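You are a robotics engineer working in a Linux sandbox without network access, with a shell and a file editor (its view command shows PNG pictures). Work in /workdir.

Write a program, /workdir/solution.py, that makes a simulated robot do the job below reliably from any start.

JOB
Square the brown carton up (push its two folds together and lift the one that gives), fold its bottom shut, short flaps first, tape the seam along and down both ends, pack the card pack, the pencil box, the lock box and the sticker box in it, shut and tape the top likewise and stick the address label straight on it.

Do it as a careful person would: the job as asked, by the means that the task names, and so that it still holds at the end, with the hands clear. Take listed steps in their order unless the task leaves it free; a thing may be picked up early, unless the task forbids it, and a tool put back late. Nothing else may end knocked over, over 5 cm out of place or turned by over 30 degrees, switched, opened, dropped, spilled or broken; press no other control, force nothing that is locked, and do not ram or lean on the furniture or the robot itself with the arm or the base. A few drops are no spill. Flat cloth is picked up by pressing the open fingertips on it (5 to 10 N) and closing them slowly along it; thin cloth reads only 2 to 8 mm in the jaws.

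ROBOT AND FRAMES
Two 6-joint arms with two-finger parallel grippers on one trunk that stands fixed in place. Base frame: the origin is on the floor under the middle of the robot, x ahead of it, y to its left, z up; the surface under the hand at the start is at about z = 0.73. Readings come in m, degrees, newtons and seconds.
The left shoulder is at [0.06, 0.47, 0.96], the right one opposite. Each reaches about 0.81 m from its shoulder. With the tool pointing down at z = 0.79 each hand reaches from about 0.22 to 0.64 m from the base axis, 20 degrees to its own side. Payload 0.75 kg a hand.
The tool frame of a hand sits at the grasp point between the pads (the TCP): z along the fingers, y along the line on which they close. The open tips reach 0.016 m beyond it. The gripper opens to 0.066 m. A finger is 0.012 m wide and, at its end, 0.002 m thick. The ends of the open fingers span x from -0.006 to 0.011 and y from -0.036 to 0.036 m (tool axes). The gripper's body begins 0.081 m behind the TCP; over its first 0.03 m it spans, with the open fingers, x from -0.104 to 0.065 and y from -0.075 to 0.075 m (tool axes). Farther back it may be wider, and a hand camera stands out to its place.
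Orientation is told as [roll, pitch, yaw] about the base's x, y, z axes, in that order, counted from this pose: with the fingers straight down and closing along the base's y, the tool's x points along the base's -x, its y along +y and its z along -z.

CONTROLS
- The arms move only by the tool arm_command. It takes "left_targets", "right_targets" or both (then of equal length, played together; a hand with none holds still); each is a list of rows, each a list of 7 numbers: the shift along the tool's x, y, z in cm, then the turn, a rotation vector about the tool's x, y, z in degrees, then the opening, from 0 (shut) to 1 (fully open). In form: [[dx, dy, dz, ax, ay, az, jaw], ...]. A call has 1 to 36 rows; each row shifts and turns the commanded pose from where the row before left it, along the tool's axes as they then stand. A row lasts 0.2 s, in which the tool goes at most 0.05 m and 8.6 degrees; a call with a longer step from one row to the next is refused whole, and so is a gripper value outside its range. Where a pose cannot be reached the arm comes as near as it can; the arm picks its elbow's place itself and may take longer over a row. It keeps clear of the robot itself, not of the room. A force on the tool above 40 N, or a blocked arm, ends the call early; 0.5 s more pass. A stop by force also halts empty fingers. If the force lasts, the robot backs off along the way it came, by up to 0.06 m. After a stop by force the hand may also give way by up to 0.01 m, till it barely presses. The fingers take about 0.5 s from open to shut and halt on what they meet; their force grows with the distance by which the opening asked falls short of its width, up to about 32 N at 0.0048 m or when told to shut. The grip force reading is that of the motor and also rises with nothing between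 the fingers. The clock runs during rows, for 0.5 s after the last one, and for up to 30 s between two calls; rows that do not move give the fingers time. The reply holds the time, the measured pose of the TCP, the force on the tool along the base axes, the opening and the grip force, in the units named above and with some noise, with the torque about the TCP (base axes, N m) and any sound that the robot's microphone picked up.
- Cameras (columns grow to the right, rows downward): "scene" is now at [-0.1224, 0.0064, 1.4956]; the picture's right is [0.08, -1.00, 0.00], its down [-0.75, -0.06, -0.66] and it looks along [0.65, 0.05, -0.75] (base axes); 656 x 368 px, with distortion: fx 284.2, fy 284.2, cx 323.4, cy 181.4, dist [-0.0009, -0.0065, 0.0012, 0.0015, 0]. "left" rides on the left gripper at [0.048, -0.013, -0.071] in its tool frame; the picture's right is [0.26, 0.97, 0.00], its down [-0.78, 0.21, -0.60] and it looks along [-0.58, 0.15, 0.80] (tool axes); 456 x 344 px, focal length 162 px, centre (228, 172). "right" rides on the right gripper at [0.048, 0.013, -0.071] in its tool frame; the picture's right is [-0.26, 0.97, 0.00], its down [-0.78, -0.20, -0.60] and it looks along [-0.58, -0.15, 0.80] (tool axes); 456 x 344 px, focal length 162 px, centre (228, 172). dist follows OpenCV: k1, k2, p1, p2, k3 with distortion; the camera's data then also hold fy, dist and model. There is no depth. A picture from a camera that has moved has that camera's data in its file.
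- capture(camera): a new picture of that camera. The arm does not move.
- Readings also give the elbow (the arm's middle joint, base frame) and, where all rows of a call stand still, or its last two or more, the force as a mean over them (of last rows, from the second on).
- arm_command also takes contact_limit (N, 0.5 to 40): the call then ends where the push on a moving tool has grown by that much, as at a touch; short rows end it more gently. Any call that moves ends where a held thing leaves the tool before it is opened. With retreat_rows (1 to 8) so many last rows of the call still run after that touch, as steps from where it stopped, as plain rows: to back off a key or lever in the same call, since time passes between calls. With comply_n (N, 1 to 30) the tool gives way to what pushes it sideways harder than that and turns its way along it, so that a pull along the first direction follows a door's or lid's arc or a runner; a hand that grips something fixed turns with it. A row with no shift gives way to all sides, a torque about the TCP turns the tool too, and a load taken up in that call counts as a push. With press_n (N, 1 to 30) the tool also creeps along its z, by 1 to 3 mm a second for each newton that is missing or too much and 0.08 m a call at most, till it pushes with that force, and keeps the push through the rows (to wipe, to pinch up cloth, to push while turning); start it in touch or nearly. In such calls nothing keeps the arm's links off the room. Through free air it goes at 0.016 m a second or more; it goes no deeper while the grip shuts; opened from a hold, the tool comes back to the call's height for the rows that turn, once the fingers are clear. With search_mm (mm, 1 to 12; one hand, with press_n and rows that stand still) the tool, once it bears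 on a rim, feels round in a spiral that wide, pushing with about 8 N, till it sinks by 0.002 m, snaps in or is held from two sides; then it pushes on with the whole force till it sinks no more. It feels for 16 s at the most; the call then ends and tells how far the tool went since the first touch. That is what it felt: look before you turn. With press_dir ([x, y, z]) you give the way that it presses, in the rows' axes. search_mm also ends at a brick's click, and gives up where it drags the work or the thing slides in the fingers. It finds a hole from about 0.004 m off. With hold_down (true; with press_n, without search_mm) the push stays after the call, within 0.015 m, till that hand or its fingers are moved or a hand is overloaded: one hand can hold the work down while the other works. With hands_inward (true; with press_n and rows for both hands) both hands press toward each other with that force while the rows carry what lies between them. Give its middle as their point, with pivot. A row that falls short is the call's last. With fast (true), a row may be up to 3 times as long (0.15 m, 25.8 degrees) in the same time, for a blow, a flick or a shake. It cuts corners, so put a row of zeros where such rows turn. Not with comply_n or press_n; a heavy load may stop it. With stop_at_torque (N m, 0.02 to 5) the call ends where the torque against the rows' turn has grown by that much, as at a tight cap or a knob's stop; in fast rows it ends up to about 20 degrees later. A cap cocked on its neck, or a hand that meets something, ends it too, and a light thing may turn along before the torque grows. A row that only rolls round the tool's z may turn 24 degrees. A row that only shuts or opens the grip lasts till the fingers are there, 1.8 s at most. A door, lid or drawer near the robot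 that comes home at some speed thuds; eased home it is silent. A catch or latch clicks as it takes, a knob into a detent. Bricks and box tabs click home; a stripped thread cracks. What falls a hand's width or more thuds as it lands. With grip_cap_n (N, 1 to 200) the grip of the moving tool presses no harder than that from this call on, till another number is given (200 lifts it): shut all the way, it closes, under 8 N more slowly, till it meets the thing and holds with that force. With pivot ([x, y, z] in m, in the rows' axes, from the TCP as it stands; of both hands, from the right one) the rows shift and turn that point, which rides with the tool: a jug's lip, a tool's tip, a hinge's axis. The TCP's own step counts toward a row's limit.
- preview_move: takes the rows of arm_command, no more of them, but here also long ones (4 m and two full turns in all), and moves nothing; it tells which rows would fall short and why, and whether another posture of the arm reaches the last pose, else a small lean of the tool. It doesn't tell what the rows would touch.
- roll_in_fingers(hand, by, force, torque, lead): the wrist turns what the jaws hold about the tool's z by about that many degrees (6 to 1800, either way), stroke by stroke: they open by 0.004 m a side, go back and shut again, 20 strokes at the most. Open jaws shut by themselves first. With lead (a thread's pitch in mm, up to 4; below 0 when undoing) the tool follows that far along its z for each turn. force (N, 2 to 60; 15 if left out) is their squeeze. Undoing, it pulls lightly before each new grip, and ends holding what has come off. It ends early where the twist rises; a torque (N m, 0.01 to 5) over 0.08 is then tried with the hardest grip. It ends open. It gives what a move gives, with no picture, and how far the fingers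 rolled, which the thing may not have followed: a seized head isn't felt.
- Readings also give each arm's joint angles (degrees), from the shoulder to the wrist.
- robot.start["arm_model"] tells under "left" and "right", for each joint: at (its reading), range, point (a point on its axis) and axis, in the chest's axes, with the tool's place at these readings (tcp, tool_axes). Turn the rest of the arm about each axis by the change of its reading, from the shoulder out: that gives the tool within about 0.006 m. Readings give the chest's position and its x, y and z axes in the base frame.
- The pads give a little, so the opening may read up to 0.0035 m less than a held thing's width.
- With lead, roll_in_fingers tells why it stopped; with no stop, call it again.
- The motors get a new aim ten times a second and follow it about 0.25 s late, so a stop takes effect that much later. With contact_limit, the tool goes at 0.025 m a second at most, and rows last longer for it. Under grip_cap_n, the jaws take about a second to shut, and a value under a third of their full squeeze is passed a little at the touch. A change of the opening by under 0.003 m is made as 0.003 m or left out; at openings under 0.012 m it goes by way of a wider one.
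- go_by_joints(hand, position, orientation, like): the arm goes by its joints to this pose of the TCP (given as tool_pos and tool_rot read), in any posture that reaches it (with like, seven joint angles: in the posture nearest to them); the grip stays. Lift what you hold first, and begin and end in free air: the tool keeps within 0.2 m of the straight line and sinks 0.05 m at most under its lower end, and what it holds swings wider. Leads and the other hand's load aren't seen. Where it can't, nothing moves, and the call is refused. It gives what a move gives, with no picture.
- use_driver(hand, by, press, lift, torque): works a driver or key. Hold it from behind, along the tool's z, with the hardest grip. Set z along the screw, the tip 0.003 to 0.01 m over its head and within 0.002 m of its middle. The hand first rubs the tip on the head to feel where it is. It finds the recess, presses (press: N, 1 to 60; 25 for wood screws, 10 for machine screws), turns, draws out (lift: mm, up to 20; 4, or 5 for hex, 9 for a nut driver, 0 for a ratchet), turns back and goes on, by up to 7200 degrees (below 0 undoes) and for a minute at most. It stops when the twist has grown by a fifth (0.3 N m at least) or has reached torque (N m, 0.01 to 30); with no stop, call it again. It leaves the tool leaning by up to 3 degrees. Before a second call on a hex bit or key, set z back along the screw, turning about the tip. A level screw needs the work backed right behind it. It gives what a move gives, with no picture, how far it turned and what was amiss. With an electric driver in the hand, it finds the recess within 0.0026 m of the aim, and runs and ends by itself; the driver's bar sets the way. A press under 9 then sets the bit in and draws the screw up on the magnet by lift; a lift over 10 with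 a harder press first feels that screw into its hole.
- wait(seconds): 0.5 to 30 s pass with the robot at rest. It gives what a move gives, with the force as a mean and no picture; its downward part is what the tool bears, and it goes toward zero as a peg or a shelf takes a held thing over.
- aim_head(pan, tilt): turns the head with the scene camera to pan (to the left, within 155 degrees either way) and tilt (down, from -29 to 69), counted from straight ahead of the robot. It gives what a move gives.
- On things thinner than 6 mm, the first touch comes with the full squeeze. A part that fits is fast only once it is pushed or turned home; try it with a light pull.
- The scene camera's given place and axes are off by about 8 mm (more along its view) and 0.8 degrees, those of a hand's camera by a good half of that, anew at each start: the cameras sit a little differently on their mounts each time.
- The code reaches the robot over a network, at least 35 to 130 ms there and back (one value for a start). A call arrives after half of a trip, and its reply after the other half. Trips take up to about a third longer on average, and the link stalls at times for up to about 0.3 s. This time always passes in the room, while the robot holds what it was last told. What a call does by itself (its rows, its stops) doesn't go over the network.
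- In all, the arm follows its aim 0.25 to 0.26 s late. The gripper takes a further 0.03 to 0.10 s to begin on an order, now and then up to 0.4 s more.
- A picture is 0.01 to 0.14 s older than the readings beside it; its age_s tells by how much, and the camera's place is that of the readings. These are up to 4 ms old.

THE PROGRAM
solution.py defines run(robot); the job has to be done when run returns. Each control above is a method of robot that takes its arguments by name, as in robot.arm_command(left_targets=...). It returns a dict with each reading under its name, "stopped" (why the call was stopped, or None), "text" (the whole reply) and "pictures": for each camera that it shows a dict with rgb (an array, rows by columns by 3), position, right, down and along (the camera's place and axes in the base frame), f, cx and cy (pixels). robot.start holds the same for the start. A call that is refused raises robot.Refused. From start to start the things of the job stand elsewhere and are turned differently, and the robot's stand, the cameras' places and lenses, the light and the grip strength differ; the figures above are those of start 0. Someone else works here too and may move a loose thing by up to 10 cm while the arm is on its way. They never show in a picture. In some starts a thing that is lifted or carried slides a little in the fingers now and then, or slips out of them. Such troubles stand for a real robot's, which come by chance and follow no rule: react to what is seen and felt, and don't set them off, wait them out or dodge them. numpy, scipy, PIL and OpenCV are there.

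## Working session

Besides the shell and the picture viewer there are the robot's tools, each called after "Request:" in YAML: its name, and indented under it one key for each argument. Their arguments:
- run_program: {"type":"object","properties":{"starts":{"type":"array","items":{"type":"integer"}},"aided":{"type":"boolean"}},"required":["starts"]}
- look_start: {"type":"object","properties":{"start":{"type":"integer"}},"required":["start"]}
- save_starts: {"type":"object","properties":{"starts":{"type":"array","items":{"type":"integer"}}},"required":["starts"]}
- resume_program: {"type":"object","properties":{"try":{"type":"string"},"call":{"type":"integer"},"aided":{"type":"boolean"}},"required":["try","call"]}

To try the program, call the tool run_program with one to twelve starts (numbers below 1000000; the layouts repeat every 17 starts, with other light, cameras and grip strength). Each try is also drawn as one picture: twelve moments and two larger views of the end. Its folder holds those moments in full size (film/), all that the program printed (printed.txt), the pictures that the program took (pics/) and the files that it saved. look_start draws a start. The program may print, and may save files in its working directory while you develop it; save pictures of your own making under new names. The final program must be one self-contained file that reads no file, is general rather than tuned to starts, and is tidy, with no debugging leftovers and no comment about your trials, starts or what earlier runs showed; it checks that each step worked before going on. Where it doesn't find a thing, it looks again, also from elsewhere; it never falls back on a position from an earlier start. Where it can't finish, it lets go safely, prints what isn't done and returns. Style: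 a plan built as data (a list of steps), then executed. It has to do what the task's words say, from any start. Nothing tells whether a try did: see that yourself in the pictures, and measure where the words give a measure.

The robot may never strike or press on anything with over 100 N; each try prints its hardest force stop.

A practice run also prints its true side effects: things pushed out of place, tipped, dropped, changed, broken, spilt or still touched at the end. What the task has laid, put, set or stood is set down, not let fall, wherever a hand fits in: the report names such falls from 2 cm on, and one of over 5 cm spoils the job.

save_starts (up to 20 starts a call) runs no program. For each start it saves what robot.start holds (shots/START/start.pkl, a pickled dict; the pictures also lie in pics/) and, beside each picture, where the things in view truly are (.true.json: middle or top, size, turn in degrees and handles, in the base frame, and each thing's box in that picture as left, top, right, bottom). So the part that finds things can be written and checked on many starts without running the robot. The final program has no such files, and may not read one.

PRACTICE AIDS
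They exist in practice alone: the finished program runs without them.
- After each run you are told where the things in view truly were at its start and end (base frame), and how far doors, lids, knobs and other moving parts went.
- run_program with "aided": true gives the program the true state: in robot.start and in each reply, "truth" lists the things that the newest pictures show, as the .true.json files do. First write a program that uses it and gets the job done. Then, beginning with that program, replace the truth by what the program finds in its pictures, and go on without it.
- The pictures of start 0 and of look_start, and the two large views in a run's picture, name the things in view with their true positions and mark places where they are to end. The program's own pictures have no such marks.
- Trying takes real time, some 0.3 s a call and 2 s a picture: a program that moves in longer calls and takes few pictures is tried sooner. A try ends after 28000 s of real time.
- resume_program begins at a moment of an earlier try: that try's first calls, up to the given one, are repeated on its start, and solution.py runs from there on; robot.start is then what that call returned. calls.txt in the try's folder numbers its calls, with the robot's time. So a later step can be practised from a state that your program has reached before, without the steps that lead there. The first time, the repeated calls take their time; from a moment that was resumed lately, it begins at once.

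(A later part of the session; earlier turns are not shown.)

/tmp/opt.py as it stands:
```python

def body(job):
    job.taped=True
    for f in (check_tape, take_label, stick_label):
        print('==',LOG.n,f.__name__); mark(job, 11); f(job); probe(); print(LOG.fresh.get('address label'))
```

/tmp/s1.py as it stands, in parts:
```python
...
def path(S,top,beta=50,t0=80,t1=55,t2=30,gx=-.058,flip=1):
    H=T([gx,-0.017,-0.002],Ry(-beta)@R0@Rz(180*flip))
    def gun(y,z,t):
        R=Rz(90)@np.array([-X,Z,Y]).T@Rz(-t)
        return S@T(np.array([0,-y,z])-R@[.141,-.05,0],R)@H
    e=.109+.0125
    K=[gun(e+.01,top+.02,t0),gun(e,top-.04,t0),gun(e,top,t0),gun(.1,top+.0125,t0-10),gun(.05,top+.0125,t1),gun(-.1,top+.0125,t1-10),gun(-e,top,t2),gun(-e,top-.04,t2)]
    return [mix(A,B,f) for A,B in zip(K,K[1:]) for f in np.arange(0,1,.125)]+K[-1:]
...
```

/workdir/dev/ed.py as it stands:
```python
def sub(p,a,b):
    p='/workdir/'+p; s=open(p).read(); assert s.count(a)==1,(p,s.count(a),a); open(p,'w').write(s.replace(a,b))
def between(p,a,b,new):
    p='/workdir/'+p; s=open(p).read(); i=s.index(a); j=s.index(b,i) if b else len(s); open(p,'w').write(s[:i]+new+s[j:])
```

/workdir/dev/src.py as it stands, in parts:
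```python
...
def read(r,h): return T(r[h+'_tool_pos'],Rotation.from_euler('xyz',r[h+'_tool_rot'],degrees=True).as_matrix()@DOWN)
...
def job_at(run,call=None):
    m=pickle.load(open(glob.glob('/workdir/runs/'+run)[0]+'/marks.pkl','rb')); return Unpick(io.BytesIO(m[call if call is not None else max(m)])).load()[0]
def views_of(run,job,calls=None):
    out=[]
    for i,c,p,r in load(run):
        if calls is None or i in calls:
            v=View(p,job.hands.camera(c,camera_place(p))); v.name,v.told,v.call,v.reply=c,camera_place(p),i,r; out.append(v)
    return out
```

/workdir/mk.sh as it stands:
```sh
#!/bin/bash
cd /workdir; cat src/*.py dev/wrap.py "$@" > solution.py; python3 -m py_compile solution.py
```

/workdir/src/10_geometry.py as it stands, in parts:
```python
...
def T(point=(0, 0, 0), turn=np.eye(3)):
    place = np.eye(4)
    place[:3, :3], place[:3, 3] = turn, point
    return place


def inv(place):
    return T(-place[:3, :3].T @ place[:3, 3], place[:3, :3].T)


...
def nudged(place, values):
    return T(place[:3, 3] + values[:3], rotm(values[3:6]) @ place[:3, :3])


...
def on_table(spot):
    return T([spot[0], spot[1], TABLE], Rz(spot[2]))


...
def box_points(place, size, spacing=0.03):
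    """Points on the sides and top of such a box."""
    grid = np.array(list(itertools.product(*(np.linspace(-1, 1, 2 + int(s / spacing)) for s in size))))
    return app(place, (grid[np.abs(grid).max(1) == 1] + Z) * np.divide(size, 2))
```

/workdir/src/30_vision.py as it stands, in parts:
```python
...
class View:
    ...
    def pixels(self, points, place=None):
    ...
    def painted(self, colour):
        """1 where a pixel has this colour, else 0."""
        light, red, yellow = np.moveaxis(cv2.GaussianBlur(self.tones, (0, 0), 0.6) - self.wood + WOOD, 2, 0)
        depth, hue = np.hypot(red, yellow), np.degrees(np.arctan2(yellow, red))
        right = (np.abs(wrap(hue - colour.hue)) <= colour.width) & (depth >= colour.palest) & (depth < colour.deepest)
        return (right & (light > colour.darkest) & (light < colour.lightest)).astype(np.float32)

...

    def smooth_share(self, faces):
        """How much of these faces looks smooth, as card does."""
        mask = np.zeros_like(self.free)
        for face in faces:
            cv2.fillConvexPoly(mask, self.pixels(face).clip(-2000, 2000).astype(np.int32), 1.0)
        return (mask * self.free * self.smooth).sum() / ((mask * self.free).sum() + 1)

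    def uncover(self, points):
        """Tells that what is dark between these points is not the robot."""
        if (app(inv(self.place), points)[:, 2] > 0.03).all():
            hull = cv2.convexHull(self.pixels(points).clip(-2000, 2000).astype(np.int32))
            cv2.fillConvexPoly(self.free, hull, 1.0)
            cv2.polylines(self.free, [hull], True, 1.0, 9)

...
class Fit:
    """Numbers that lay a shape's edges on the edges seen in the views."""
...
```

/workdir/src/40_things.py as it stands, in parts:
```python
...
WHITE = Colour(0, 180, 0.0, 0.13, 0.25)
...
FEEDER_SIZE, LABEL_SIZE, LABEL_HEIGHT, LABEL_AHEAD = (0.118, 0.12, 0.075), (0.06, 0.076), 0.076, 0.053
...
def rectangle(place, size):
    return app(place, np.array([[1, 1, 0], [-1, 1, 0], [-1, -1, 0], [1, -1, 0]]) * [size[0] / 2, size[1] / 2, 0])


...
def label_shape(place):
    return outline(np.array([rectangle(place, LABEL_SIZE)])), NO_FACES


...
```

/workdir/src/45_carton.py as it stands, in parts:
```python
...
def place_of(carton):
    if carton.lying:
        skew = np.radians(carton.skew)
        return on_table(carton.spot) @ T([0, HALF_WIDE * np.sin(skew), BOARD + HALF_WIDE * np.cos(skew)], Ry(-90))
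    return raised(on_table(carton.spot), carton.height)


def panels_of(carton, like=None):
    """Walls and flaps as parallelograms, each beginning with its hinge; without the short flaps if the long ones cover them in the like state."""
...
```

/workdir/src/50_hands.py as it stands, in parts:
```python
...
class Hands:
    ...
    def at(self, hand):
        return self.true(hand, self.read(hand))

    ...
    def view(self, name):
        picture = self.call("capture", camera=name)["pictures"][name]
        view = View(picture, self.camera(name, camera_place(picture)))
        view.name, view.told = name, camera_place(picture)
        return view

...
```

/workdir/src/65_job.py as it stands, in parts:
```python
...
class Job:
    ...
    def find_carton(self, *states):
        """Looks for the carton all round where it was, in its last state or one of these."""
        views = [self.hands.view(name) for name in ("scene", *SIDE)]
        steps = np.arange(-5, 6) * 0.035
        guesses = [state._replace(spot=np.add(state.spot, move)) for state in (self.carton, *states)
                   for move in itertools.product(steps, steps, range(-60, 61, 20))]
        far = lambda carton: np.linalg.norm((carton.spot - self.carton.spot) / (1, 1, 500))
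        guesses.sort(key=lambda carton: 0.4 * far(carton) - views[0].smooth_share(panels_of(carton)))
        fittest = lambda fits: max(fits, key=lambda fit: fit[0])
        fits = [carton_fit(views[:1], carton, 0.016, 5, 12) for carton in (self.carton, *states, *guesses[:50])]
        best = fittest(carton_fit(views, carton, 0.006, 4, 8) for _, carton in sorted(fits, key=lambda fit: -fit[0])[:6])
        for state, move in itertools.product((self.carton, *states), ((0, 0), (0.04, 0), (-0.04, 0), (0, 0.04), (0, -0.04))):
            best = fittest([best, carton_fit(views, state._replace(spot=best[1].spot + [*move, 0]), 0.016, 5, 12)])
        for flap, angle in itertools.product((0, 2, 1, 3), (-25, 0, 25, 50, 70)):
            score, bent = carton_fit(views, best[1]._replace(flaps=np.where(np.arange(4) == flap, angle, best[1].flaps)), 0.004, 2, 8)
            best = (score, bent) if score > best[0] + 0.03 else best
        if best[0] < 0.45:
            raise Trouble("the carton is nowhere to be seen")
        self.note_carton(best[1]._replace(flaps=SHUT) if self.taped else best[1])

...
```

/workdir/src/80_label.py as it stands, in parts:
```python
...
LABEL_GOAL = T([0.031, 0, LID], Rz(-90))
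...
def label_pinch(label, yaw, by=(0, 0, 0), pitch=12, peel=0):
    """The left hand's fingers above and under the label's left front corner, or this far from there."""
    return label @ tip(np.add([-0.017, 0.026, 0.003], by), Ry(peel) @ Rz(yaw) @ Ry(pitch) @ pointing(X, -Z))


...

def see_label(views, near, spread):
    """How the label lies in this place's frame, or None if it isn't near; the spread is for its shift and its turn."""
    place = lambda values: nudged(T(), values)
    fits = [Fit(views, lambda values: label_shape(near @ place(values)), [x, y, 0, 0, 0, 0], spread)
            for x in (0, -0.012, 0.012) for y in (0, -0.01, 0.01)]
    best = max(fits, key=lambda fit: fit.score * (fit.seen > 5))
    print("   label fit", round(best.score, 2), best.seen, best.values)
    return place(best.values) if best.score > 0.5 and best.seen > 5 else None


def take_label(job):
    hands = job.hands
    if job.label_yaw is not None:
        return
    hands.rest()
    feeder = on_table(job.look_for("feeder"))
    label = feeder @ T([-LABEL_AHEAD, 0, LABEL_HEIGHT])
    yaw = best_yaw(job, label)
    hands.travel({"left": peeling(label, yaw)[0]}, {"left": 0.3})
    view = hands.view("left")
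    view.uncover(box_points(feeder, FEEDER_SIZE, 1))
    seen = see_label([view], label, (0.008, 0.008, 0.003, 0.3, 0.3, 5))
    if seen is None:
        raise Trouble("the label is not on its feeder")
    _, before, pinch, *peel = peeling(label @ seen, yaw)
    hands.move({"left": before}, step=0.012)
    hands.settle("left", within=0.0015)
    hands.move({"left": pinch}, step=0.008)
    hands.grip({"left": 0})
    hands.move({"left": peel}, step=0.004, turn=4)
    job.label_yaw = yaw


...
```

View /workdir/v/a.png

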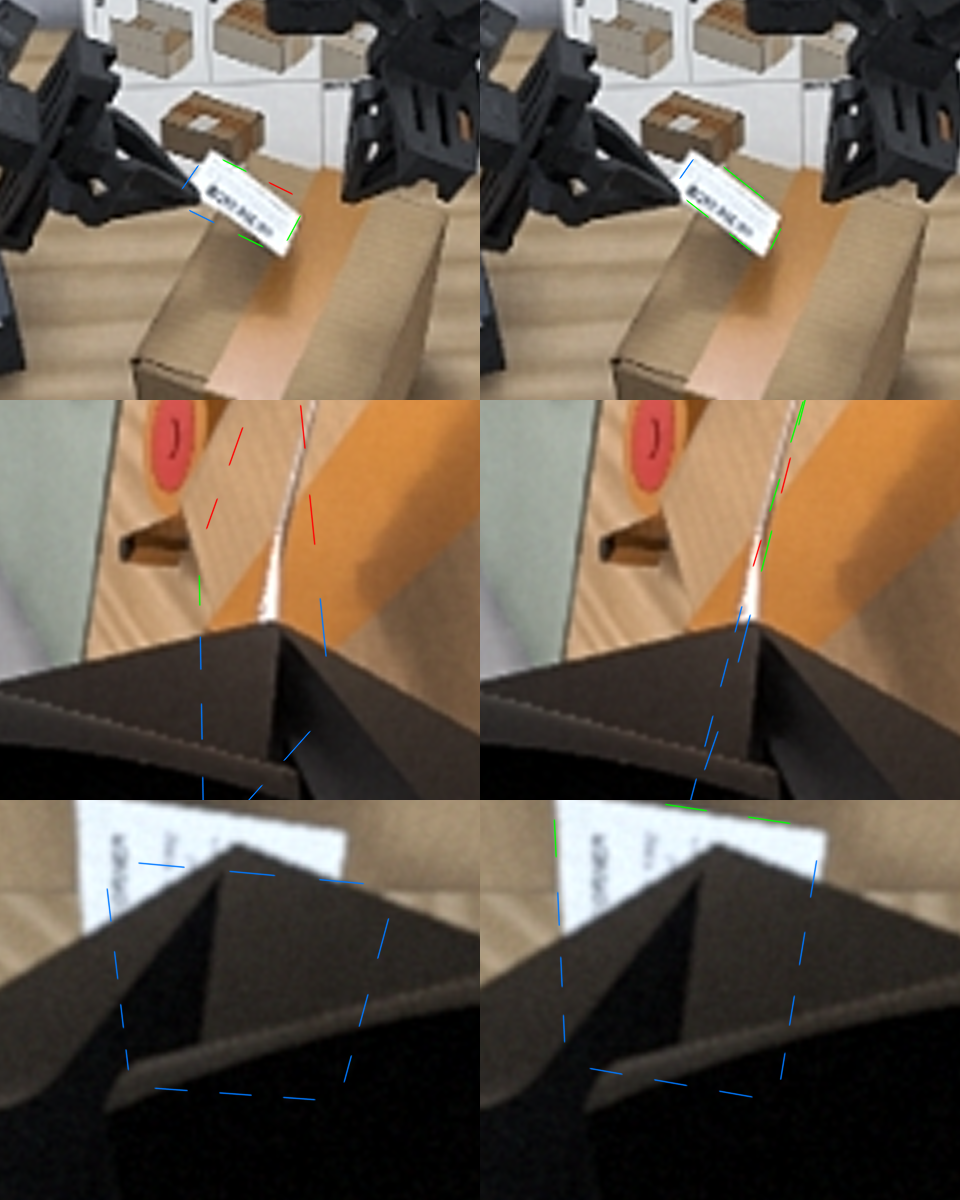

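```bash
cd /workdir && sed -n 1,30p src/40_things.py; sed -n 165,190p src/40_things.py
```

```text
# ---------------------------------------------------------------- what the things look like

Item = namedtuple("Item", "size colour")
ITEMS = {
    "card pack": Item((0.092, 0.056, 0.024), Colour(-4, 20, 0.18, 0.85)),
    "pencil box": Item((0.096, 0.046, 0.018), Colour(77, 14, 0.58)),
    "lock box": Item((0.062, 0.042, 0.032), Colour(219, 25, 0.25)),
    "sticker box": Item((0.054, 0.054, 0.028), Colour(147, 22, 0.25)),
}
RED = Colour(5, 16, 0.95)
WHITE = Colour(0, 180, 0.0, 0.13, 0.25)
DARK = Colour(0, 180, 0.0, 0.2, -9.0, -0.3)
BROWN = Colour(47, 18, 0.22, 0.62)
FEEDER_SIZE, LABEL_SIZE, LABEL_HEIGHT, LABEL_AHEAD = (0.118, 0.12, 0.075), (0.06, 0.076), 0.076, 0.053
LEAFLET_SIZE = (0.19, 0.42, 0.28)
FLAT_SIZE, FLAT_MIDDLE = (0.244, 0.36, 0.013), T([0, -0.075, 0])
GUN_HEIGHT, ROLL, ROLL_RADIUS, HUB_RADIUS = 0.029, np.array([0.033, 0.007, 0]), 0.056, 0.038
HANDLE = T([-0.0905, -0.017, -0.015]), (0.125, 0.022, 0.03)
NO_FACES = np.zeros((0, 4, 3))


def plain(lines):
    return np.tile(lines, (1, 2, 1))


def outline(faces):
    return plain(np.stack([faces, np.roll(faces, -1, axis=1)], 2).reshape(-1, 2, 3))


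def joined(shapes):
            merit += cv2.filter2D(seen, -1, stencil, borderType=0)[55:96, 55:96]
            area += (stencil * (seen != 0)).sum()
        cell = np.unravel_index(merit.argmax(), merit.shape)
        best = max(best, (merit[cell] / max(area, 0.3 * stencil.sum()), [*grid[55:96, 55:96][cell][:2], turn], merit[cell]), key=lambda found: found[-1])
    return np.array(best[1]), best[0]


def find_feeder(views):
    level = TABLE + LABEL_HEIGHT
    white, dark = (sum(view.plan(view.painted(colour), level) for view in views) / len(views) for colour in (WHITE, DARK))
    merit = blur(white, 0.02) * np.roll(blur(dark, 0.025), -16, axis=0) * (1 - 2.5 * blur(white, 0.07)).clip(0)
    masks = [2 * np.maximum(view.body, 1 - view.free) - 1 for view in views]
    spot, filled = silhouette(views, masks, GRID[summits(merit, 1)[0]][:2] + [LABEL_AHEAD - 0.005, 0], FEEDER_SIZE, range(-44, 45, 4))
    return spot if filled > 0.5 else None


def find_item(views, name):
    size, colour = ITEMS[name]
    share = colour_map(views, colour, TABLE + size[2] * 0.7)
    merit = blur(share, 0.028) - 1.5 * blur(share, 0.08)
    if merit.max() < 0.02:
        return None
    others = lambda view: sum(view.painted(item.colour) for other, item in ITEMS.items() if other != name)
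    masks = [view.free * (2 * view.body * (1 - others(view)) - 1) for view in views]
    spot, filled = silhouette(views, masks, GRID[summits(merit, 1)[0]][:2], size, range(0, 180, 5))
    return spot if filled > 0.4 else None
```

```bash
cd /workdir && grep -n "smooth_share" src/*.py; python3 - <<'E'
exec(open('/workdir/dev/ed.py').read())
between('src/30_vision.py','    def smooth_share','    def uncover','''    def share(self, image, faces):
        """The mean of an image over what is seen of these faces."""
        mask = np.zeros_like(self.free)
        for face in faces:
            cv2.fillConvexPoly(mask, self.pixels(face).clip(-2000, 2000).astype(np.int32), 1.0)
        return (mask * self.free * image).sum() / ((mask * self.free).sum() + 1)

''')
sub('src/65_job.py','views[0].smooth_share(panels_of(carton))','views[0].share(views[0].smooth, panels_of(carton))')
between('src/80_label.py','def see_label','def take_label','''def see_label(views, near, spread):
    """How the label lies in this place's frame, or None if it isn't near; the spread is for its shift and its turn."""
    place = lambda values: nudged(T(), values)
    white = [view.painted(WHITE) for view in views]
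    whiteness = lambda fit: max(view.share(image, [rectangle(near @ place(fit.values), LABEL_SIZE)]) for view, image in zip(views, white))
    fits = [Fit(views, lambda values: label_shape(near @ place(values)), [x, y, 0, 0, 0, 0], spread)
            for x in (0, -0.012, 0.012) for y in (0, -0.01, 0.01)]
    best = max(fits, key=lambda fit: fit.score + whiteness(fit))
    print("   label fit", round(best.score, 2), best.seen, round(whiteness(best), 2), best.values)
    return place(best.values) if best.score > 0.4 and whiteness(best) > 0.35 else None


''')
E
grep -n "smooth_share" src/*.py
cat > dev/t10.py <<'E'
import sys; sys.path.insert(0,'/workdir/dev')
from src import *
job=job_at('110_start0',221); h=job.hands; yaw=job.label_yaw
V=views_of('110_start0',job,(21,22,23)); h.reading=V[0].reply
near=h.at("left") @ inv(label_pinch(T(), yaw))
for vs in (V,V[::2],V[:1]): seen=see_label(vs,near,(0.004, 0.004, 0.005, 10, 10, 6))
print([(v.call,v.name) for v in views_of('110_start0',job)])
print('absent:',see_label(views_of('110_start0',job,(18,19)),near,(0.004, 0.004, 0.005, 10, 10, 6)))
print('absent:',see_label(views_of('110_start0',job,(6,)),place_of(job.carton)@LABEL_GOAL,(0.01, 0.01, 0.002, 1, 1, 10)))
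print('there:',see_label(views_of('110_start0',job,(37,38,39)),place_of(job.carton)@LABEL_GOAL,(0.01, 0.01, 0.002, 1, 1, 10)) is not None)
label = on_table(job.spots['feeder']) @ T([-LABEL_AHEAD, 0, LABEL_HEIGHT])
for v in views_of('110_start0',job):
    if v.name=='left' and v.call<15:
        v.uncover(box_points(on_table(job.spots['feeder']), FEEDER_SIZE, 1)); see_label([v], label, (0.008, 0.008, 0.003, 0.3, 0.3, 5))
E
python3 dev/t10.py
```

```text
src/30_vision.py:81:    def smooth_share(self, faces):
src/45_carton.py:45:    smooth = views[0].smooth_share(panels_of(state(fit.values)))
src/65_job.py:63:        guesses.sort(key=lambda carton: 0.4 * far(carton) - views[0].smooth_share(panels_of(carton)))
src/45_carton.py:45:    smooth = views[0].smooth_share(panels_of(state(fit.values)))
   label fit 0.79 14 0.87 [ 0.011 -0.005 -0.007 14.755  7.171  0.015]
   label fit 0.85 7 0.88 [ 0.012 -0.005 -0.008 15.196  7.841 -0.033]
   label fit 0.68 4 0.7 [ 0.    -0.008  0.001 10.152  8.969 -2.197]
[(0, 'scene'), (2, 'scene'), (3, 'left'), (4, 'right'), (6, 'scene'), (8, 'scene'), (10, 'left'), (17, 'scene'), (18, 'scene'), (19, 'right'), (21, 'scene'), (22, 'left'), (23, 'right'), (37, 'scene'), (38, 'left'), (39, 'right'), (40, 'scene')]
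   label fit 0.41 5 0.1 [-0.003  0.009 -0.004 -0.657 -0.064  0.894]
absent: None
   label fit 0.28 4 0.0 [-0.007 -0.017 -0.     0.01  -0.003 -0.022]
absent: None
   label fit 0.63 8 0.89 [ 0.009  0.    -0.001  0.569 -0.08  -2.061]
there: True
   label fit 0.62 8 0.98 [-0.003  0.001  0.003 -0.029 -0.017 -0.655]
   label fit 0.75 12 0.76 [-0.007  0.002  0.004 -0.018 -0.082 -0.531]
```

```bash
cd /workdir && sed -i 's/views\[0\].smooth_share(panels_of(state(fit.values)))/views[0].share(views[0].smooth, panels_of(state(fit.values)))/' src/45_carton.py && cat dev/b2.py && cat go.sh && ./go.sh "$(cat dev/b2.py)
TRUTH=False" && python3 -c "import ast;ast.parse(open('solution.py').read())"
```

```text
_press=Roller.press
def press(s,station,force,aside=0.0):
    out=sys.stdout; sys.stdout=io.StringIO(); n=len(s.hands.heard)
    try: _press(s,station,force,aside)
    finally: txt=sys.stdout.getvalue(); sys.stdout=out
    tr=''; heard=s.hands.heard[n:].strip()
    if TRUTH==True or TRUTH=='rip' and (heard or s.force()>HARDEST_ROLLING-1):
        LOG.capture(camera='scene')
        if 'red tape gun' in LOG.fresh: tr=gun_state(JOB[0]).split(' H')[0]+' c '+f0(spot_of(true_place(JOB[0]))*[1000,1000,1])
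    print(f"#{LOG.n} {'FTN'[int(s.face.normal[1])+1]}{station*1000:.0f} ask {force:.1f} f {s.force():.1f} g {s.hands.gap('right')*1000:.1f} est {f0(s.middle()*1000)} {tr} {heard}", *[l for l in txt.split('\n') if 'STOP' in l or 'SHORT' in l])
Roller.press=press; TRUTH='rip'
#!/bin/bash
cd /workdir; echo "$1" > /tmp/opt.py; ./mk.sh /tmp/opt.py
```

Request:
run_program:
  starts: [34,35,36,37,39,40,41,42,43,44,45,46]
  aided: true

```text
start 34: the program ran to its end; ended at 511 s after 276 calls; force stops 0; side effects: none; picture: runs/111_start34/film.png
truly, at the start (base frame, m): card pack middle [0.397, 0.423, 0.742], turned -14.0 degrees; brown carton inside top [0.407, 0.0, 0.808], turned -134.0 degrees; pencil box middle [0.278, 0.277, 0.739], turned 106.0 degrees; lock box middle [0.389, 0.323, 0.746], turned -43.0 degrees; sticker box middle [0.323, 0.151, 0.744], turned -155.0 degrees; address label middle [0.429, 0.184, 0.806], turned -79.0 degrees; brown carton back bottom flap middle [0.272, -0.078, 0.741], turned to 0.0 degrees (shut 90.0, open 0.0); brown carton front bottom flap middle [0.375, 0.031, 0.732], turned to 0.0 degrees (shut 90.0, open 0.0); brown carton left bottom flap middle [0.399, 0.05, 0.738], turned to 0.0 degrees (shut 90.0, open 0.0); brown carton back wall middle [0.333, -0.136, 0.741], turned to 178.0 degrees (shut 90.0, open 0.0); brown carton left wall middle [0.457, -0.005, 0.738], turned to 2.0 degrees (shut 90.0, open 0.0); label feeder middle [0.481, 0.194, 0.767], turned -79.0 degrees; brown carton back top flap middle [0.393, -0.193, 0.741], turned to 0.0 degrees (shut 90.0, open 0.0); brown carton front top flap middle [0.497, -0.085, 0.732], turned to 0.0 degrees (shut 90.0, open 0.0); brown carton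 left top flap middle [0.515, -0.06, 0.738], turned to 0.0 degrees (shut 90.0, open 0.0)
truly, at the end (base frame, m): brown carton middle [0.413, -0.068, 0.777], turned -122.0 degrees; card pack middle [0.37, 0.012, 0.749], turned 58.0 degrees; brown carton inside top [0.348, -0.027, 0.738], turned -122.0 degrees; pencil box middle [0.278, 0.277, 0.739], turned 106.0 degrees; lock box middle [0.389, 0.323, 0.746], turned -43.0 degrees; sticker box middle [0.286, 0.44, 0.744], turned 180.0 degrees; address label middle [0.429, 0.184, 0.806], turned -79.0 degrees; red tape gun middle [0.429, -0.468, 0.759], turned 3.0 degrees; brown carton right top flap middle [0.29, -0.121, 0.857], turned to 0.9 degrees (shut 90.0, open 0.0); label feeder middle [0.481, 0.194, 0.767], turned -79.0 degrees; brown carton front top flap middle [0.43, -0.078, 0.856], turned to -31.2 degrees (shut 90.0, open 0.0); brown carton right wall middle [0.29, -0.121, 0.777], turned to 87.4 degrees (shut 90.0, open 0.0); brown carton left top flap middle [0.402, 0.061, 0.857], turned to -0.6 degrees (shut 90.0, open 0.0); brown carton left wall middle [0.402, 0.061, 0.777], turned to 87.4 degrees (shut 90.0, open 0.0); brown carton right bottom flap middle [0.309, -0.088, 0.736], turned to 89.9 degrees (shut 90.0, open 0.0); brown carton back top flap middle [0.264, 0.017, 0.857], turned to -27.0 degrees (shut 90.0, open 0.0)
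truly, parts that move: brown carton back bottom flap turns from 90 (shut) to 0 (open) degrees: 0 at the start, -11.6 to 90.3 on the way, 90.2 at the end; brown carton front bottom flap turns from 90 (shut) to 0 (open) degrees: 0 at the start, -12.5 to 90.3 on the way, 90.2 at the end; brown carton left bottom flap turns from 90 (shut) to 0 (open) degrees: 0 at the start, -3.1 to 109.9 on the way, 89.9 at the end; brown carton back wall turns from 90 (shut) to 0 (open) degrees: 178 at the start, 45 to 178 on the way, 92.6 at the end; brown carton left wall turns from 90 (shut) to 0 (open) degrees: 2 at the start, 2 to 135 on the way, 87.4 at the end; brown carton back top flap turns from 90 (shut) to 0 (open) degrees: 0 at the start, -58.7 to 6.4 on the way, -27 at the end; brown carton front top flap turns from 90 (shut) to 0 (open) degrees: 0 at the start, -65.8 to 7.5 on the way, -31.2 at the end; brown carton left top flap turns from 90 (shut) to 0 (open) degrees: 0 at the start, -0.6 to 0 on the way, -0.6 at the end

start 35: the program ran to its end; ended at 303 s after 165 calls; force stops 0; side effects: none; picture: runs/111_start35/film.png
truly, at the start (base frame, m): brown carton middle [0.489, -0.182, 0.732], turned -76.0 degrees; card pack middle [0.416, 0.091, 0.742], turned 20.0 degrees; brown carton inside top [0.45, -0.192, 0.808], turned -76.0 degrees; pencil box middle [0.362, 0.19, 0.739], turned -179.0 degrees; lock box middle [0.307, 0.102, 0.746], turned -22.0 degrees; sticker box middle [0.537, 0.092, 0.744], turned 92.0 degrees; address label middle [0.607, 0.06, 0.806], turned -75.0 degrees; brown carton front bottom flap middle [0.407, -0.202, 0.732], turned to 0.0 degrees (shut 90.0, open 0.0); brown carton left bottom flap middle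 [0.404, -0.172, 0.738], turned to 0.0 degrees (shut 90.0, open 0.0); brown carton back bottom flap middle [0.442, -0.348, 0.741], turned to 0.0 degrees (shut 90.0, open 0.0); brown carton left wall middle [0.482, -0.153, 0.738], turned to 2.0 degrees (shut 90.0, open 0.0); brown carton back wall middle [0.524, -0.328, 0.741], turned to 178.0 degrees (shut 90.0, open 0.0); brown carton left top flap middle [0.559, -0.134, 0.738], turned to 0.0 degrees (shut 90.0, open 0.0); brown carton front top flap middle [0.57, -0.163, 0.732], turned to 0.0 degrees (shut 90.0, open 0.0); brown carton back top flap middle [0.605, -0.309, 0.741], turned to 0.0 degrees (shut 90.0, open 0.0); label feeder middle [0.659, 0.073, 0.767], turned -75.0 degrees
truly, at the end (base frame, m): card pack middle [0.507, 0.292, 0.742], turned 0.0 degrees; brown carton inside top [0.491, -0.118, 0.808], turned -116.0 degrees; pencil box middle [0.362, 0.19, 0.739], turned -179.0 degrees; lock box middle [0.406, 0.29, 0.746], turned -90.0 degrees; sticker box middle [0.537, 0.092, 0.744], turned 92.0 degrees; address label middle [0.607, 0.06, 0.806], turned -75.0 degrees; brown carton back bottom flap middle [0.385, -0.233, 0.741], turned to 0.4 degrees (shut 90.0, open 0.0); brown carton back wall middle [0.46, -0.27, 0.741], turned to 178.0 degrees (shut 90.0, open 0.0); brown carton back top flap middle [0.535, -0.307, 0.741], turned to -0.6 degrees (shut 90.0, open 0.0); red tape gun middle [0.472, -0.613, 0.759], turned -8.0 degrees; brown carton front bottom flap middle [0.452, -0.098, 0.732], turned to 0.5 degrees (shut 90.0, open 0.0); brown carton left bottom flap middle [0.468, -0.073, 0.738], turned to -0.2 degrees (shut 90.0, open 0.0); brown carton left wall middle [0.54, -0.109, 0.738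], turned to 2.0 degrees (shut 90.0, open 0.0); brown carton front top flap middle [0.602, -0.173, 0.732], turned to 0.2 degrees (shut 90.0, open 0.0); brown carton left top flap middle [0.612, -0.144, 0.739], turned to -0.5 degrees (shut 90.0, open 0.0)
truly, parts that move: brown carton front bottom flap turns from 90 (shut) to 0 (open) degrees: 0 at the start, 0 to 0.5 on the way, 0.5 at the end; brown carton left bottom flap turns from 90 (shut) to 0 (open) degrees: 0 at the start, -0.2 to 0 on the way, -0.2 at the end; brown carton back bottom flap turns from 90 (shut) to 0 (open) degrees: 0 at the start, 0 to 0.4 on the way, 0.4 at the end; brown carton left wall turns from 90 (shut) to 0 (open) degrees: 2 at the start, 2 to 2.1 on the way, 2 at the end; brown carton back wall turns from 90 (shut) to 0 (open) degrees: 178 at the start, 177.9 to 178 on the way, 178 at the end; brown carton left top flap turns from 90 (shut) to 0 (open) degrees: 0 at the start, -0.6 to 0 on the way, -0.5 at the end; brown carton front top flap turns from 90 (shut) to 0 (open) degrees: 0 at the start, 0 to 0.3 on the way, 0.2 at the end; brown carton back top flap turns from 90 (shut) to 0 (open) degrees: 0 at the start, -0.6 to 0 on the way, -0.6 at the end

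start 36: the program ran to its end; ended at 892 s after 502 calls; force stops 0; side effects: none; picture: runs/111_start36/film.png
truly, at the start (base frame, m): brown carton middle [0.331, -0.217, 0.732], turned -84.0 degrees; card pack middle [0.332, 0.184, 0.742], turned 138.0 degrees; brown carton inside top [0.292, -0.221, 0.808], turned -84.0 degrees; pencil box middle [0.416, 0.005, 0.739], turned -109.0 degrees; lock box middle [0.464, 0.171, 0.746], turned -12.0 degrees; sticker box middle [0.318, 0.034, 0.744], turned 61.0 degrees; address label middle [0.545, 0.053, 0.806], turned -96.0 degrees; brown carton back top flap middle [0.43, -0.357, 0.741], turned to 0.0 degrees (shut 90.0, open 0.0); brown carton back wall middle [0.347, -0.366, 0.741], turned to 178.0 degrees (shut 90.0, open 0.0); brown carton front top flap middle [0.414, -0.208, 0.732], turned to 0.0 degrees (shut 90.0, open 0.0); brown carton left top flap middle [0.407, -0.179, 0.738], turned to 0.0 degrees (shut 90.0, open 0.0); brown carton left wall middle [0.328, -0.187, 0.738], turned to 2.0 degrees (shut 90.0, open 0.0); brown carton back bottom flap middle [0.263, -0.375, 0.741], turned to 0.0 degrees (shut 90.0, open 0.0); brown carton front bottom flap middle [0.248, -0.226, 0.732], turned to 0.0 degrees (shut 90.0, open 0.0); brown carton left bottom flap middle [0.248, -0.195, 0.738], turned to 0.0 degrees (shut 90.0, open 0.0); label feeder middle [0.598, 0.047, 0.767], turned -96.0 degrees
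truly, at the end (base frame, m): brown carton middle [0.437, -0.045, 0.777], turned -39.0 degrees; address label middle [0.412, -0.08, 0.825], turned -130.0 degrees; brown carton back top flap middle [0.37, -0.139, 0.823], turned to 90.2 degrees (shut 90.0, open 0.0); brown carton back wall middle [0.346, -0.169, 0.777], turned to 92.6 degrees (shut 90.0, open 0.0); brown carton right top flap middle [0.444, -0.151, 0.819], turned to 90.0 degrees (shut 90.0, open 0.0); red tape gun middle [0.413, -0.558, 0.759], turned 37.0 degrees; brown carton right wall middle [0.475, -0.173, 0.777], turned to 87.4 degrees (shut 90.0, open 0.0); brown carton front top flap middle [0.413, -0.074, 0.823], turned to 90.3 degrees (shut 90.0, open 0.0); brown carton left top flap middle [0.339, -0.062, 0.819], turned to 90.0 degrees (shut 90.0, open 0.0); brown carton left wall middle [0.308, -0.04, 0.777], turned to 87.4 degrees (shut 90.0, open 0.0); carton leaflet middle [0.73, -0.377, 0.863], turned -95.0 degrees
truly, parts that move: brown carton back top flap turns from 90 (shut) to 0 (open) degrees: 0 at the start, -56.4 to 90.3 on the way, 90.2 at the end; brown carton back wall turns from 90 (shut) to 0 (open) degrees: 178 at the start, 45 to 178 on the way, 92.6 at the end; brown carton front top flap turns from 90 (shut) to 0 (open) degrees: 0 at the start, -59.3 to 90.3 on the way, 90.3 at the end; brown carton left top flap turns from 90 (shut) to 0 (open) degrees: 0 at the start, -1.7 to 109.6 on the way, 90 at the end; brown carton left wall turns from 90 (shut) to 0 (open) degrees: 2 at the start, 2 to 135 on the way, 87.4 at the end; brown carton back bottom flap turns from 90 (shut) to 0 (open) degrees: 0 at the start, -12.5 to 90.3 on the way, 90 at the end; brown carton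 front bottom flap turns from 90 (shut) to 0 (open) degrees: 0 at the start, -12.7 to 90.3 on the way, 90 at the end; brown carton left bottom flap turns from 90 (shut) to 0 (open) degrees: 0 at the start, -1.7 to 110.5 on the way, 89.7 at the end

start 37: the program ran to its end; ended at 471 s after 244 calls; force stops 1, the hardest at 40 N; side effects: none; picture: runs/111_start37/film.png
truly, at the start (base frame, m): brown carton middle [0.359, -0.141, 0.732], turned -107.0 degrees; card pack middle [0.226, 0.067, 0.742], turned 90.0 degrees; brown carton inside top [0.322, -0.129, 0.808], turned -107.0 degrees; pencil box middle [0.23, 0.187, 0.739], turned -130.0 degrees; lock box middle [0.367, 0.175, 0.746], turned -114.0 degrees; sticker box middle [0.324, 0.07, 0.744], turned -90.0 degrees; address label middle [0.509, 0.091, 0.806], turned -72.0 degrees; brown carton left wall middle [0.368, -0.112, 0.738], turned to 2.0 degrees (shut 90.0, open 0.0); brown carton left top flap middle [0.445, -0.136, 0.738], turned to 0.0 degrees (shut 90.0, open 0.0); brown carton front top flap middle [0.439, -0.166, 0.732], turned to 0.0 degrees (shut 90.0, open 0.0); brown carton back wall middle [0.315, -0.284, 0.741], turned to 178.0 degrees (shut 90.0, open 0.0); brown carton back top flap middle [0.395, -0.309, 0.741], turned to 0.0 degrees (shut 90.0, open 0.0); brown carton left bottom flap middle [0.292, -0.088, 0.738], turned to 0.0 degrees (shut 90.0, open 0.0); brown carton front bottom flap middle [0.279, -0.116, 0.732], turned to 0.0 degrees (shut 90.0, open 0.0); brown carton back bottom flap middle [0.235, -0.259, 0.741], turned to 0.0 degrees (shut 90.0, open 0.0); label feeder middle [0.56, 0.107, 0.767], turned -72.0 degrees
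truly, at the end (base frame, m): brown carton middle [0.427, -0.061, 0.777], turned -121.0 degrees; card pack middle [0.226, 0.067, 0.742], turned 90.0 degrees; brown carton inside top [0.361, -0.021, 0.738], turned -121.0 degrees; pencil box middle [0.23, 0.187, 0.739], turned -130.0 degrees; lock box middle [0.367, 0.175, 0.746], turned -114.0 degrees; sticker box middle [0.281, 0.291, 0.744], turned -60.0 degrees; address label middle [0.509, 0.091, 0.806], turned -72.0 degrees; brown carton right top flap middle [0.305, -0.116, 0.857], turned to 0.4 degrees (shut 90.0, open 0.0); brown carton right wall middle [0.304, -0.116, 0.777], turned to 87.4 degrees (shut 90.0, open 0.0); brown carton left top flap middle [0.413, 0.068, 0.857], turned to -0.2 degrees (shut 90.0, open 0.0); brown carton front top flap middle [0.441, -0.069, 0.858], turned to -25.5 degrees (shut 90.0, open 0.0); red tape gun middle [0.452, -0.593, 0.759], turned -5.0 degrees; brown carton left wall middle [0.413, 0.068, 0.777], turned to 87.4 degrees (shut 90.0, open 0.0); brown carton back top flap middle [0.277, 0.021, 0.857], turned to -26.3 degrees (shut 90.0, open 0.0); brown carton right bottom flap middle [0.322, -0.082, 0.736], turned to 89.9 degrees (shut 90.0, open 0.0); label feeder middle [0.56, 0.107, 0.767], turned -72.0 degrees
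truly, parts that move: brown carton left wall turns from 90 (shut) to 0 (open) degrees: 2 at the start, 2 to 135 on the way, 87.4 at the end; brown carton left top flap turns from 90 (shut) to 0 (open) degrees: 0 at the start, -0.2 to 0 on the way, -0.2 at the end; brown carton front top flap turns from 90 (shut) to 0 (open) degrees: 0 at the start, -54.5 to 6.3 on the way, -25.5 at the end; brown carton back wall turns from 90 (shut) to 0 (open) degrees: 178 at the start, 45 to 178 on the way, 92.6 at the end; brown carton back top flap turns from 90 (shut) to 0 (open) degrees: 0 at the start, -57.2 to 1.6 on the way, -26.3 at the end; brown carton left bottom flap turns from 90 (shut) to 0 (open) degrees: 0 at the start, -1.7 to 112.1 on the way, 89.9 at the end; brown carton front bottom flap turns from 90 (shut) to 0 (open) degrees: 0 at the start, -13 to 90.3 on the way, 90.2 at the end; brown carton back bottom flap turns from 90 (shut) to 0 (open) degrees: 0 at the start, -12.8 to 90.3 on the way, 90.3 at the end

start 39: the program ran to its end; ended at 533 s after 312 calls; force stops 0; side effects: none; picture: runs/111_start39/film.png
truly, at the start (base frame, m): card pack middle [0.358, 0.052, 0.742], turned -109.0 degrees; brown carton inside top [0.397, -0.175, 0.808], turned -90.0 degrees; pencil box middle [0.478, 0.019, 0.739], turned 134.0 degrees; lock box middle [0.33, 0.179, 0.746], turned 126.0 degrees; sticker box middle [0.502, 0.18, 0.744], turned 69.0 degrees; address label middle [0.58, 0.06, 0.806], turned -90.0 degrees; brown carton back wall middle [0.437, -0.325, 0.741], turned to 178.0 degrees (shut 90.0, open 0.0); brown carton back top flap middle [0.521, -0.325, 0.741], turned to 0.0 degrees (shut 90.0, open 0.0);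 brown carton back bottom flap middle [0.353, -0.325, 0.741], turned to 0.0 degrees (shut 90.0, open 0.0); brown carton left wall middle [0.437, -0.145, 0.738], turned to 2.0 degrees (shut 90.0, open 0.0); brown carton front top flap middle [0.521, -0.175, 0.732], turned to 0.0 degrees (shut 90.0, open 0.0); brown carton left top flap middle [0.517, -0.145, 0.738], turned to 0.0 degrees (shut 90.0, open 0.0); brown carton front bottom flap middle [0.353, -0.175, 0.732], turned to 0.0 degrees (shut 90.0, open 0.0); brown carton left bottom flap middle [0.357, -0.145, 0.738], turned to 0.0 degrees (shut 90.0, open 0.0); red tape gun middle [0.456, -0.576, 0.759], turned 10.0 degrees; carton leaflet middle [0.806, -0.29, 0.863], turned -90.0 degrees
truly, at the end (base frame, m): brown carton middle [0.434, -0.062, 0.789], turned -122.0 degrees; card pack middle [0.392, 0.025, 0.763], turned 59.0 degrees; brown carton inside top [0.371, -0.018, 0.748], turned -122.0 degrees; lock box middle [0.33, 0.179, 0.746], turned 126.0 degrees; sticker box middle [0.502, 0.18, 0.744], turned 69.0 degrees; address label middle [0.58, 0.06, 0.806], turned -90.0 degrees; brown carton right top flap middle [0.306, -0.117, 0.859], turned to 0.7 degrees (shut 90.0, open 0.0); brown carton front top flap middle [0.447, -0.077, 0.867], turned to -33.3 degrees (shut 90.0, open 0.0); brown carton left top flap middle [0.419, 0.063, 0.875], turned to -1.1 degrees (shut 90.0, open 0.0); brown carton right wall middle [0.311, -0.113, 0.779], turned to 87.4 degrees (shut 90.0, open 0.0); red tape gun middle [0.464, -0.571, 0.759], turned 11.0 degrees; brown carton left wall middle [0.424, 0.067, 0.796], turned to 87.4 degrees (shut 90.0, open 0.0); brown carton back top flap middle [0.28, 0.021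, 0.864], turned to -29.0 degrees (shut 90.0, open 0.0); brown carton right bottom flap middle [0.332, -0.078, 0.74], turned to 89.9 degrees (shut 90.0, open 0.0); brown carton back wall middle [0.301, 0.015, 0.785], turned to 92.6 degrees (shut 90.0, open 0.0); brown carton left bottom flap middle [0.408, 0.036, 0.751], turned to 89.9 degrees (shut 90.0, open 0.0)
truly, parts that move: brown carton back wall turns from 90 (shut) to 0 (open) degrees: 178 at the start, 45 to 178 on the way, 92.6 at the end; brown carton back top flap turns from 90 (shut) to 0 (open) degrees: 0 at the start, -62.1 to 4.5 on the way, -29 at the end; brown carton back bottom flap turns from 90 (shut) to 0 (open) degrees: 0 at the start, -13.1 to 90.3 on the way, 90.2 at the end; brown carton left wall turns from 90 (shut) to 0 (open) degrees: 2 at the start, 2 to 135 on the way, 87.4 at the end; brown carton front top flap turns from 90 (shut) to 0 (open) degrees: 0 at the start, -70.4 to 5.4 on the way, -33.3 at the end; brown carton left top flap turns from 90 (shut) to 0 (open) degrees: 0 at the start, -1.1 to 1.1 on the way, -1.1 at the end; brown carton front bottom flap turns from 90 (shut) to 0 (open) degrees: 0 at the start, -13.7 to 90.3 on the way, 90.2 at the end; brown carton left bottom flap turns from 90 (shut) to 0 (open) degrees: 0 at the start, -1.9 to 111.7 on the way, 89.9 at the end

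start 40: the program ran to its end; ended at 559 s after 320 calls; force stops 0; side effects: none; picture: runs/111_start40/film.png
truly, at the start (base frame, m): brown carton middle [0.513, -0.19, 0.732], turned -103.0 degrees; card pack middle [0.413, 0.239, 0.742], turned 15.0 degrees; brown carton inside top [0.474, -0.181, 0.808], turned -103.0 degrees; pencil box middle [0.509, 0.035, 0.739], turned -113.0 degrees; lock box middle [0.508, 0.134, 0.746], turned 0.0 degrees; sticker box middle [0.314, 0.01, 0.744], turned -122.0 degrees; address label middle [0.601, 0.111, 0.806], turned -60.0 degrees; brown carton back bottom flap middle [0.396, -0.316, 0.741], turned to 0.0 degrees (shut 90.0, open 0.0); brown carton front bottom flap middle [0.431, -0.17, 0.732], turned to 0.0 degrees (shut 90.0, open 0.0); brown carton left bottom flap middle [0.442, -0.142, 0.738], turned to 0.0 degrees (shut 90.0, open 0.0); brown carton back wall middle [0.478, -0.336, 0.741], turned to 178.0 degrees (shut 90.0, open 0.0); brown carton left wall middle [0.519, -0.16, 0.738], turned to 2.0 degrees (shut 90.0, open 0.0); label feeder middle [0.647, 0.138, 0.767], turned -60.0 degrees; brown carton back top flap middle [0.56, -0.355, 0.741], turned to 0.0 degrees (shut 90.0, open 0.0); brown carton front top flap middle [0.594, -0.209, 0.732], turned to 0.0 degrees (shut 90.0, open 0.0); brown carton left top flap middle [0.597, -0.179, 0.738], turned to 0.0 degrees (shut 90.0, open 0.0)
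truly, at the end (base frame, m): brown carton middle [0.412, -0.049, 0.777], turned -116.0 degrees; card pack middle [0.364, 0.028, 0.749], turned -113.0 degrees; brown carton inside top [0.343, -0.015, 0.738], turned -116.0 degrees; pencil box middle [0.522, 0.082, 0.739], turned -104.0 degrees; lock box middle [0.509, 0.156, 0.746], turned 5.0 degrees; sticker box middle [0.303, 0.303, 0.744], turned 180.0 degrees; address label middle [0.601, 0.111, 0.806], turned -60.0 degrees; brown carton right top flap middle [0.295, -0.114, 0.857], turned to 0.6 degrees (shut 90.0, open 0.0); brown carton left top flap middle [0.389, 0.078, 0.857], turned to -0.2 degrees (shut 90.0, open 0.0); brown carton right wall middle [0.295, -0.114, 0.777], turned to 87.4 degrees (shut 90.0, open 0.0); brown carton front top flap middle [0.424, -0.055, 0.859], turned to -19.5 degrees (shut 90.0, open 0.0); brown carton left wall middle [0.389, 0.078, 0.777], turned to 87.4 degrees (shut 90.0, open 0.0); red tape gun middle [0.481, -0.608, 0.759], turned 11.0 degrees; brown carton back top flap middle [0.266, 0.016, 0.861], turned to -9.9 degrees (shut 90.0, open 0.0); brown carton right bottom flap middle [0.31, -0.079, 0.736], turned to 89.9 degrees (shut 90.0, open 0.0); brown carton left bottom flap middle [0.374, 0.043, 0.736], turned to 89.9 degrees (shut 90.0, open 0.0)
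truly, parts that move: brown carton back bottom flap turns from 90 (shut) to 0 (open) degrees: 0 at the start, -12.7 to 90.3 on the way, 90.2 at the end; brown carton front bottom flap turns from 90 (shut) to 0 (open) degrees: 0 at the start, -12.3 to 90.3 on the way, 90.2 at the end; brown carton left bottom flap turns from 90 (shut) to 0 (open) degrees: 0 at the start, -0.5 to 109.3 on the way, 89.9 at the end; brown carton back wall turns from 90 (shut) to 0 (open) degrees: 178 at the start, 45 to 178 on the way, 92.6 at the end; brown carton left wall turns from 90 (shut) to 0 (open) degrees: 2 at the start, 2 to 135 on the way, 87.4 at the end; brown carton back top flap turns from 90 (shut) to 0 (open) degrees: 0 at the start, -10 to 7 on the way, -9.9 at the end; brown carton front top flap turns from 90 (shut) to 0 (open) degrees: 0 at the start, -22.4 to 11.1 on the way, -19.5 at the end; brown carton left top flap turns from 90 (shut) to 0 (open) degrees: 0 at the start, -0.2 to 0 on the way, -0.2 at the end

start 41: the program ran to its end; ended at 918 s after 522 calls; force stops 0; side effects: none; picture: runs/111_start41/film.png
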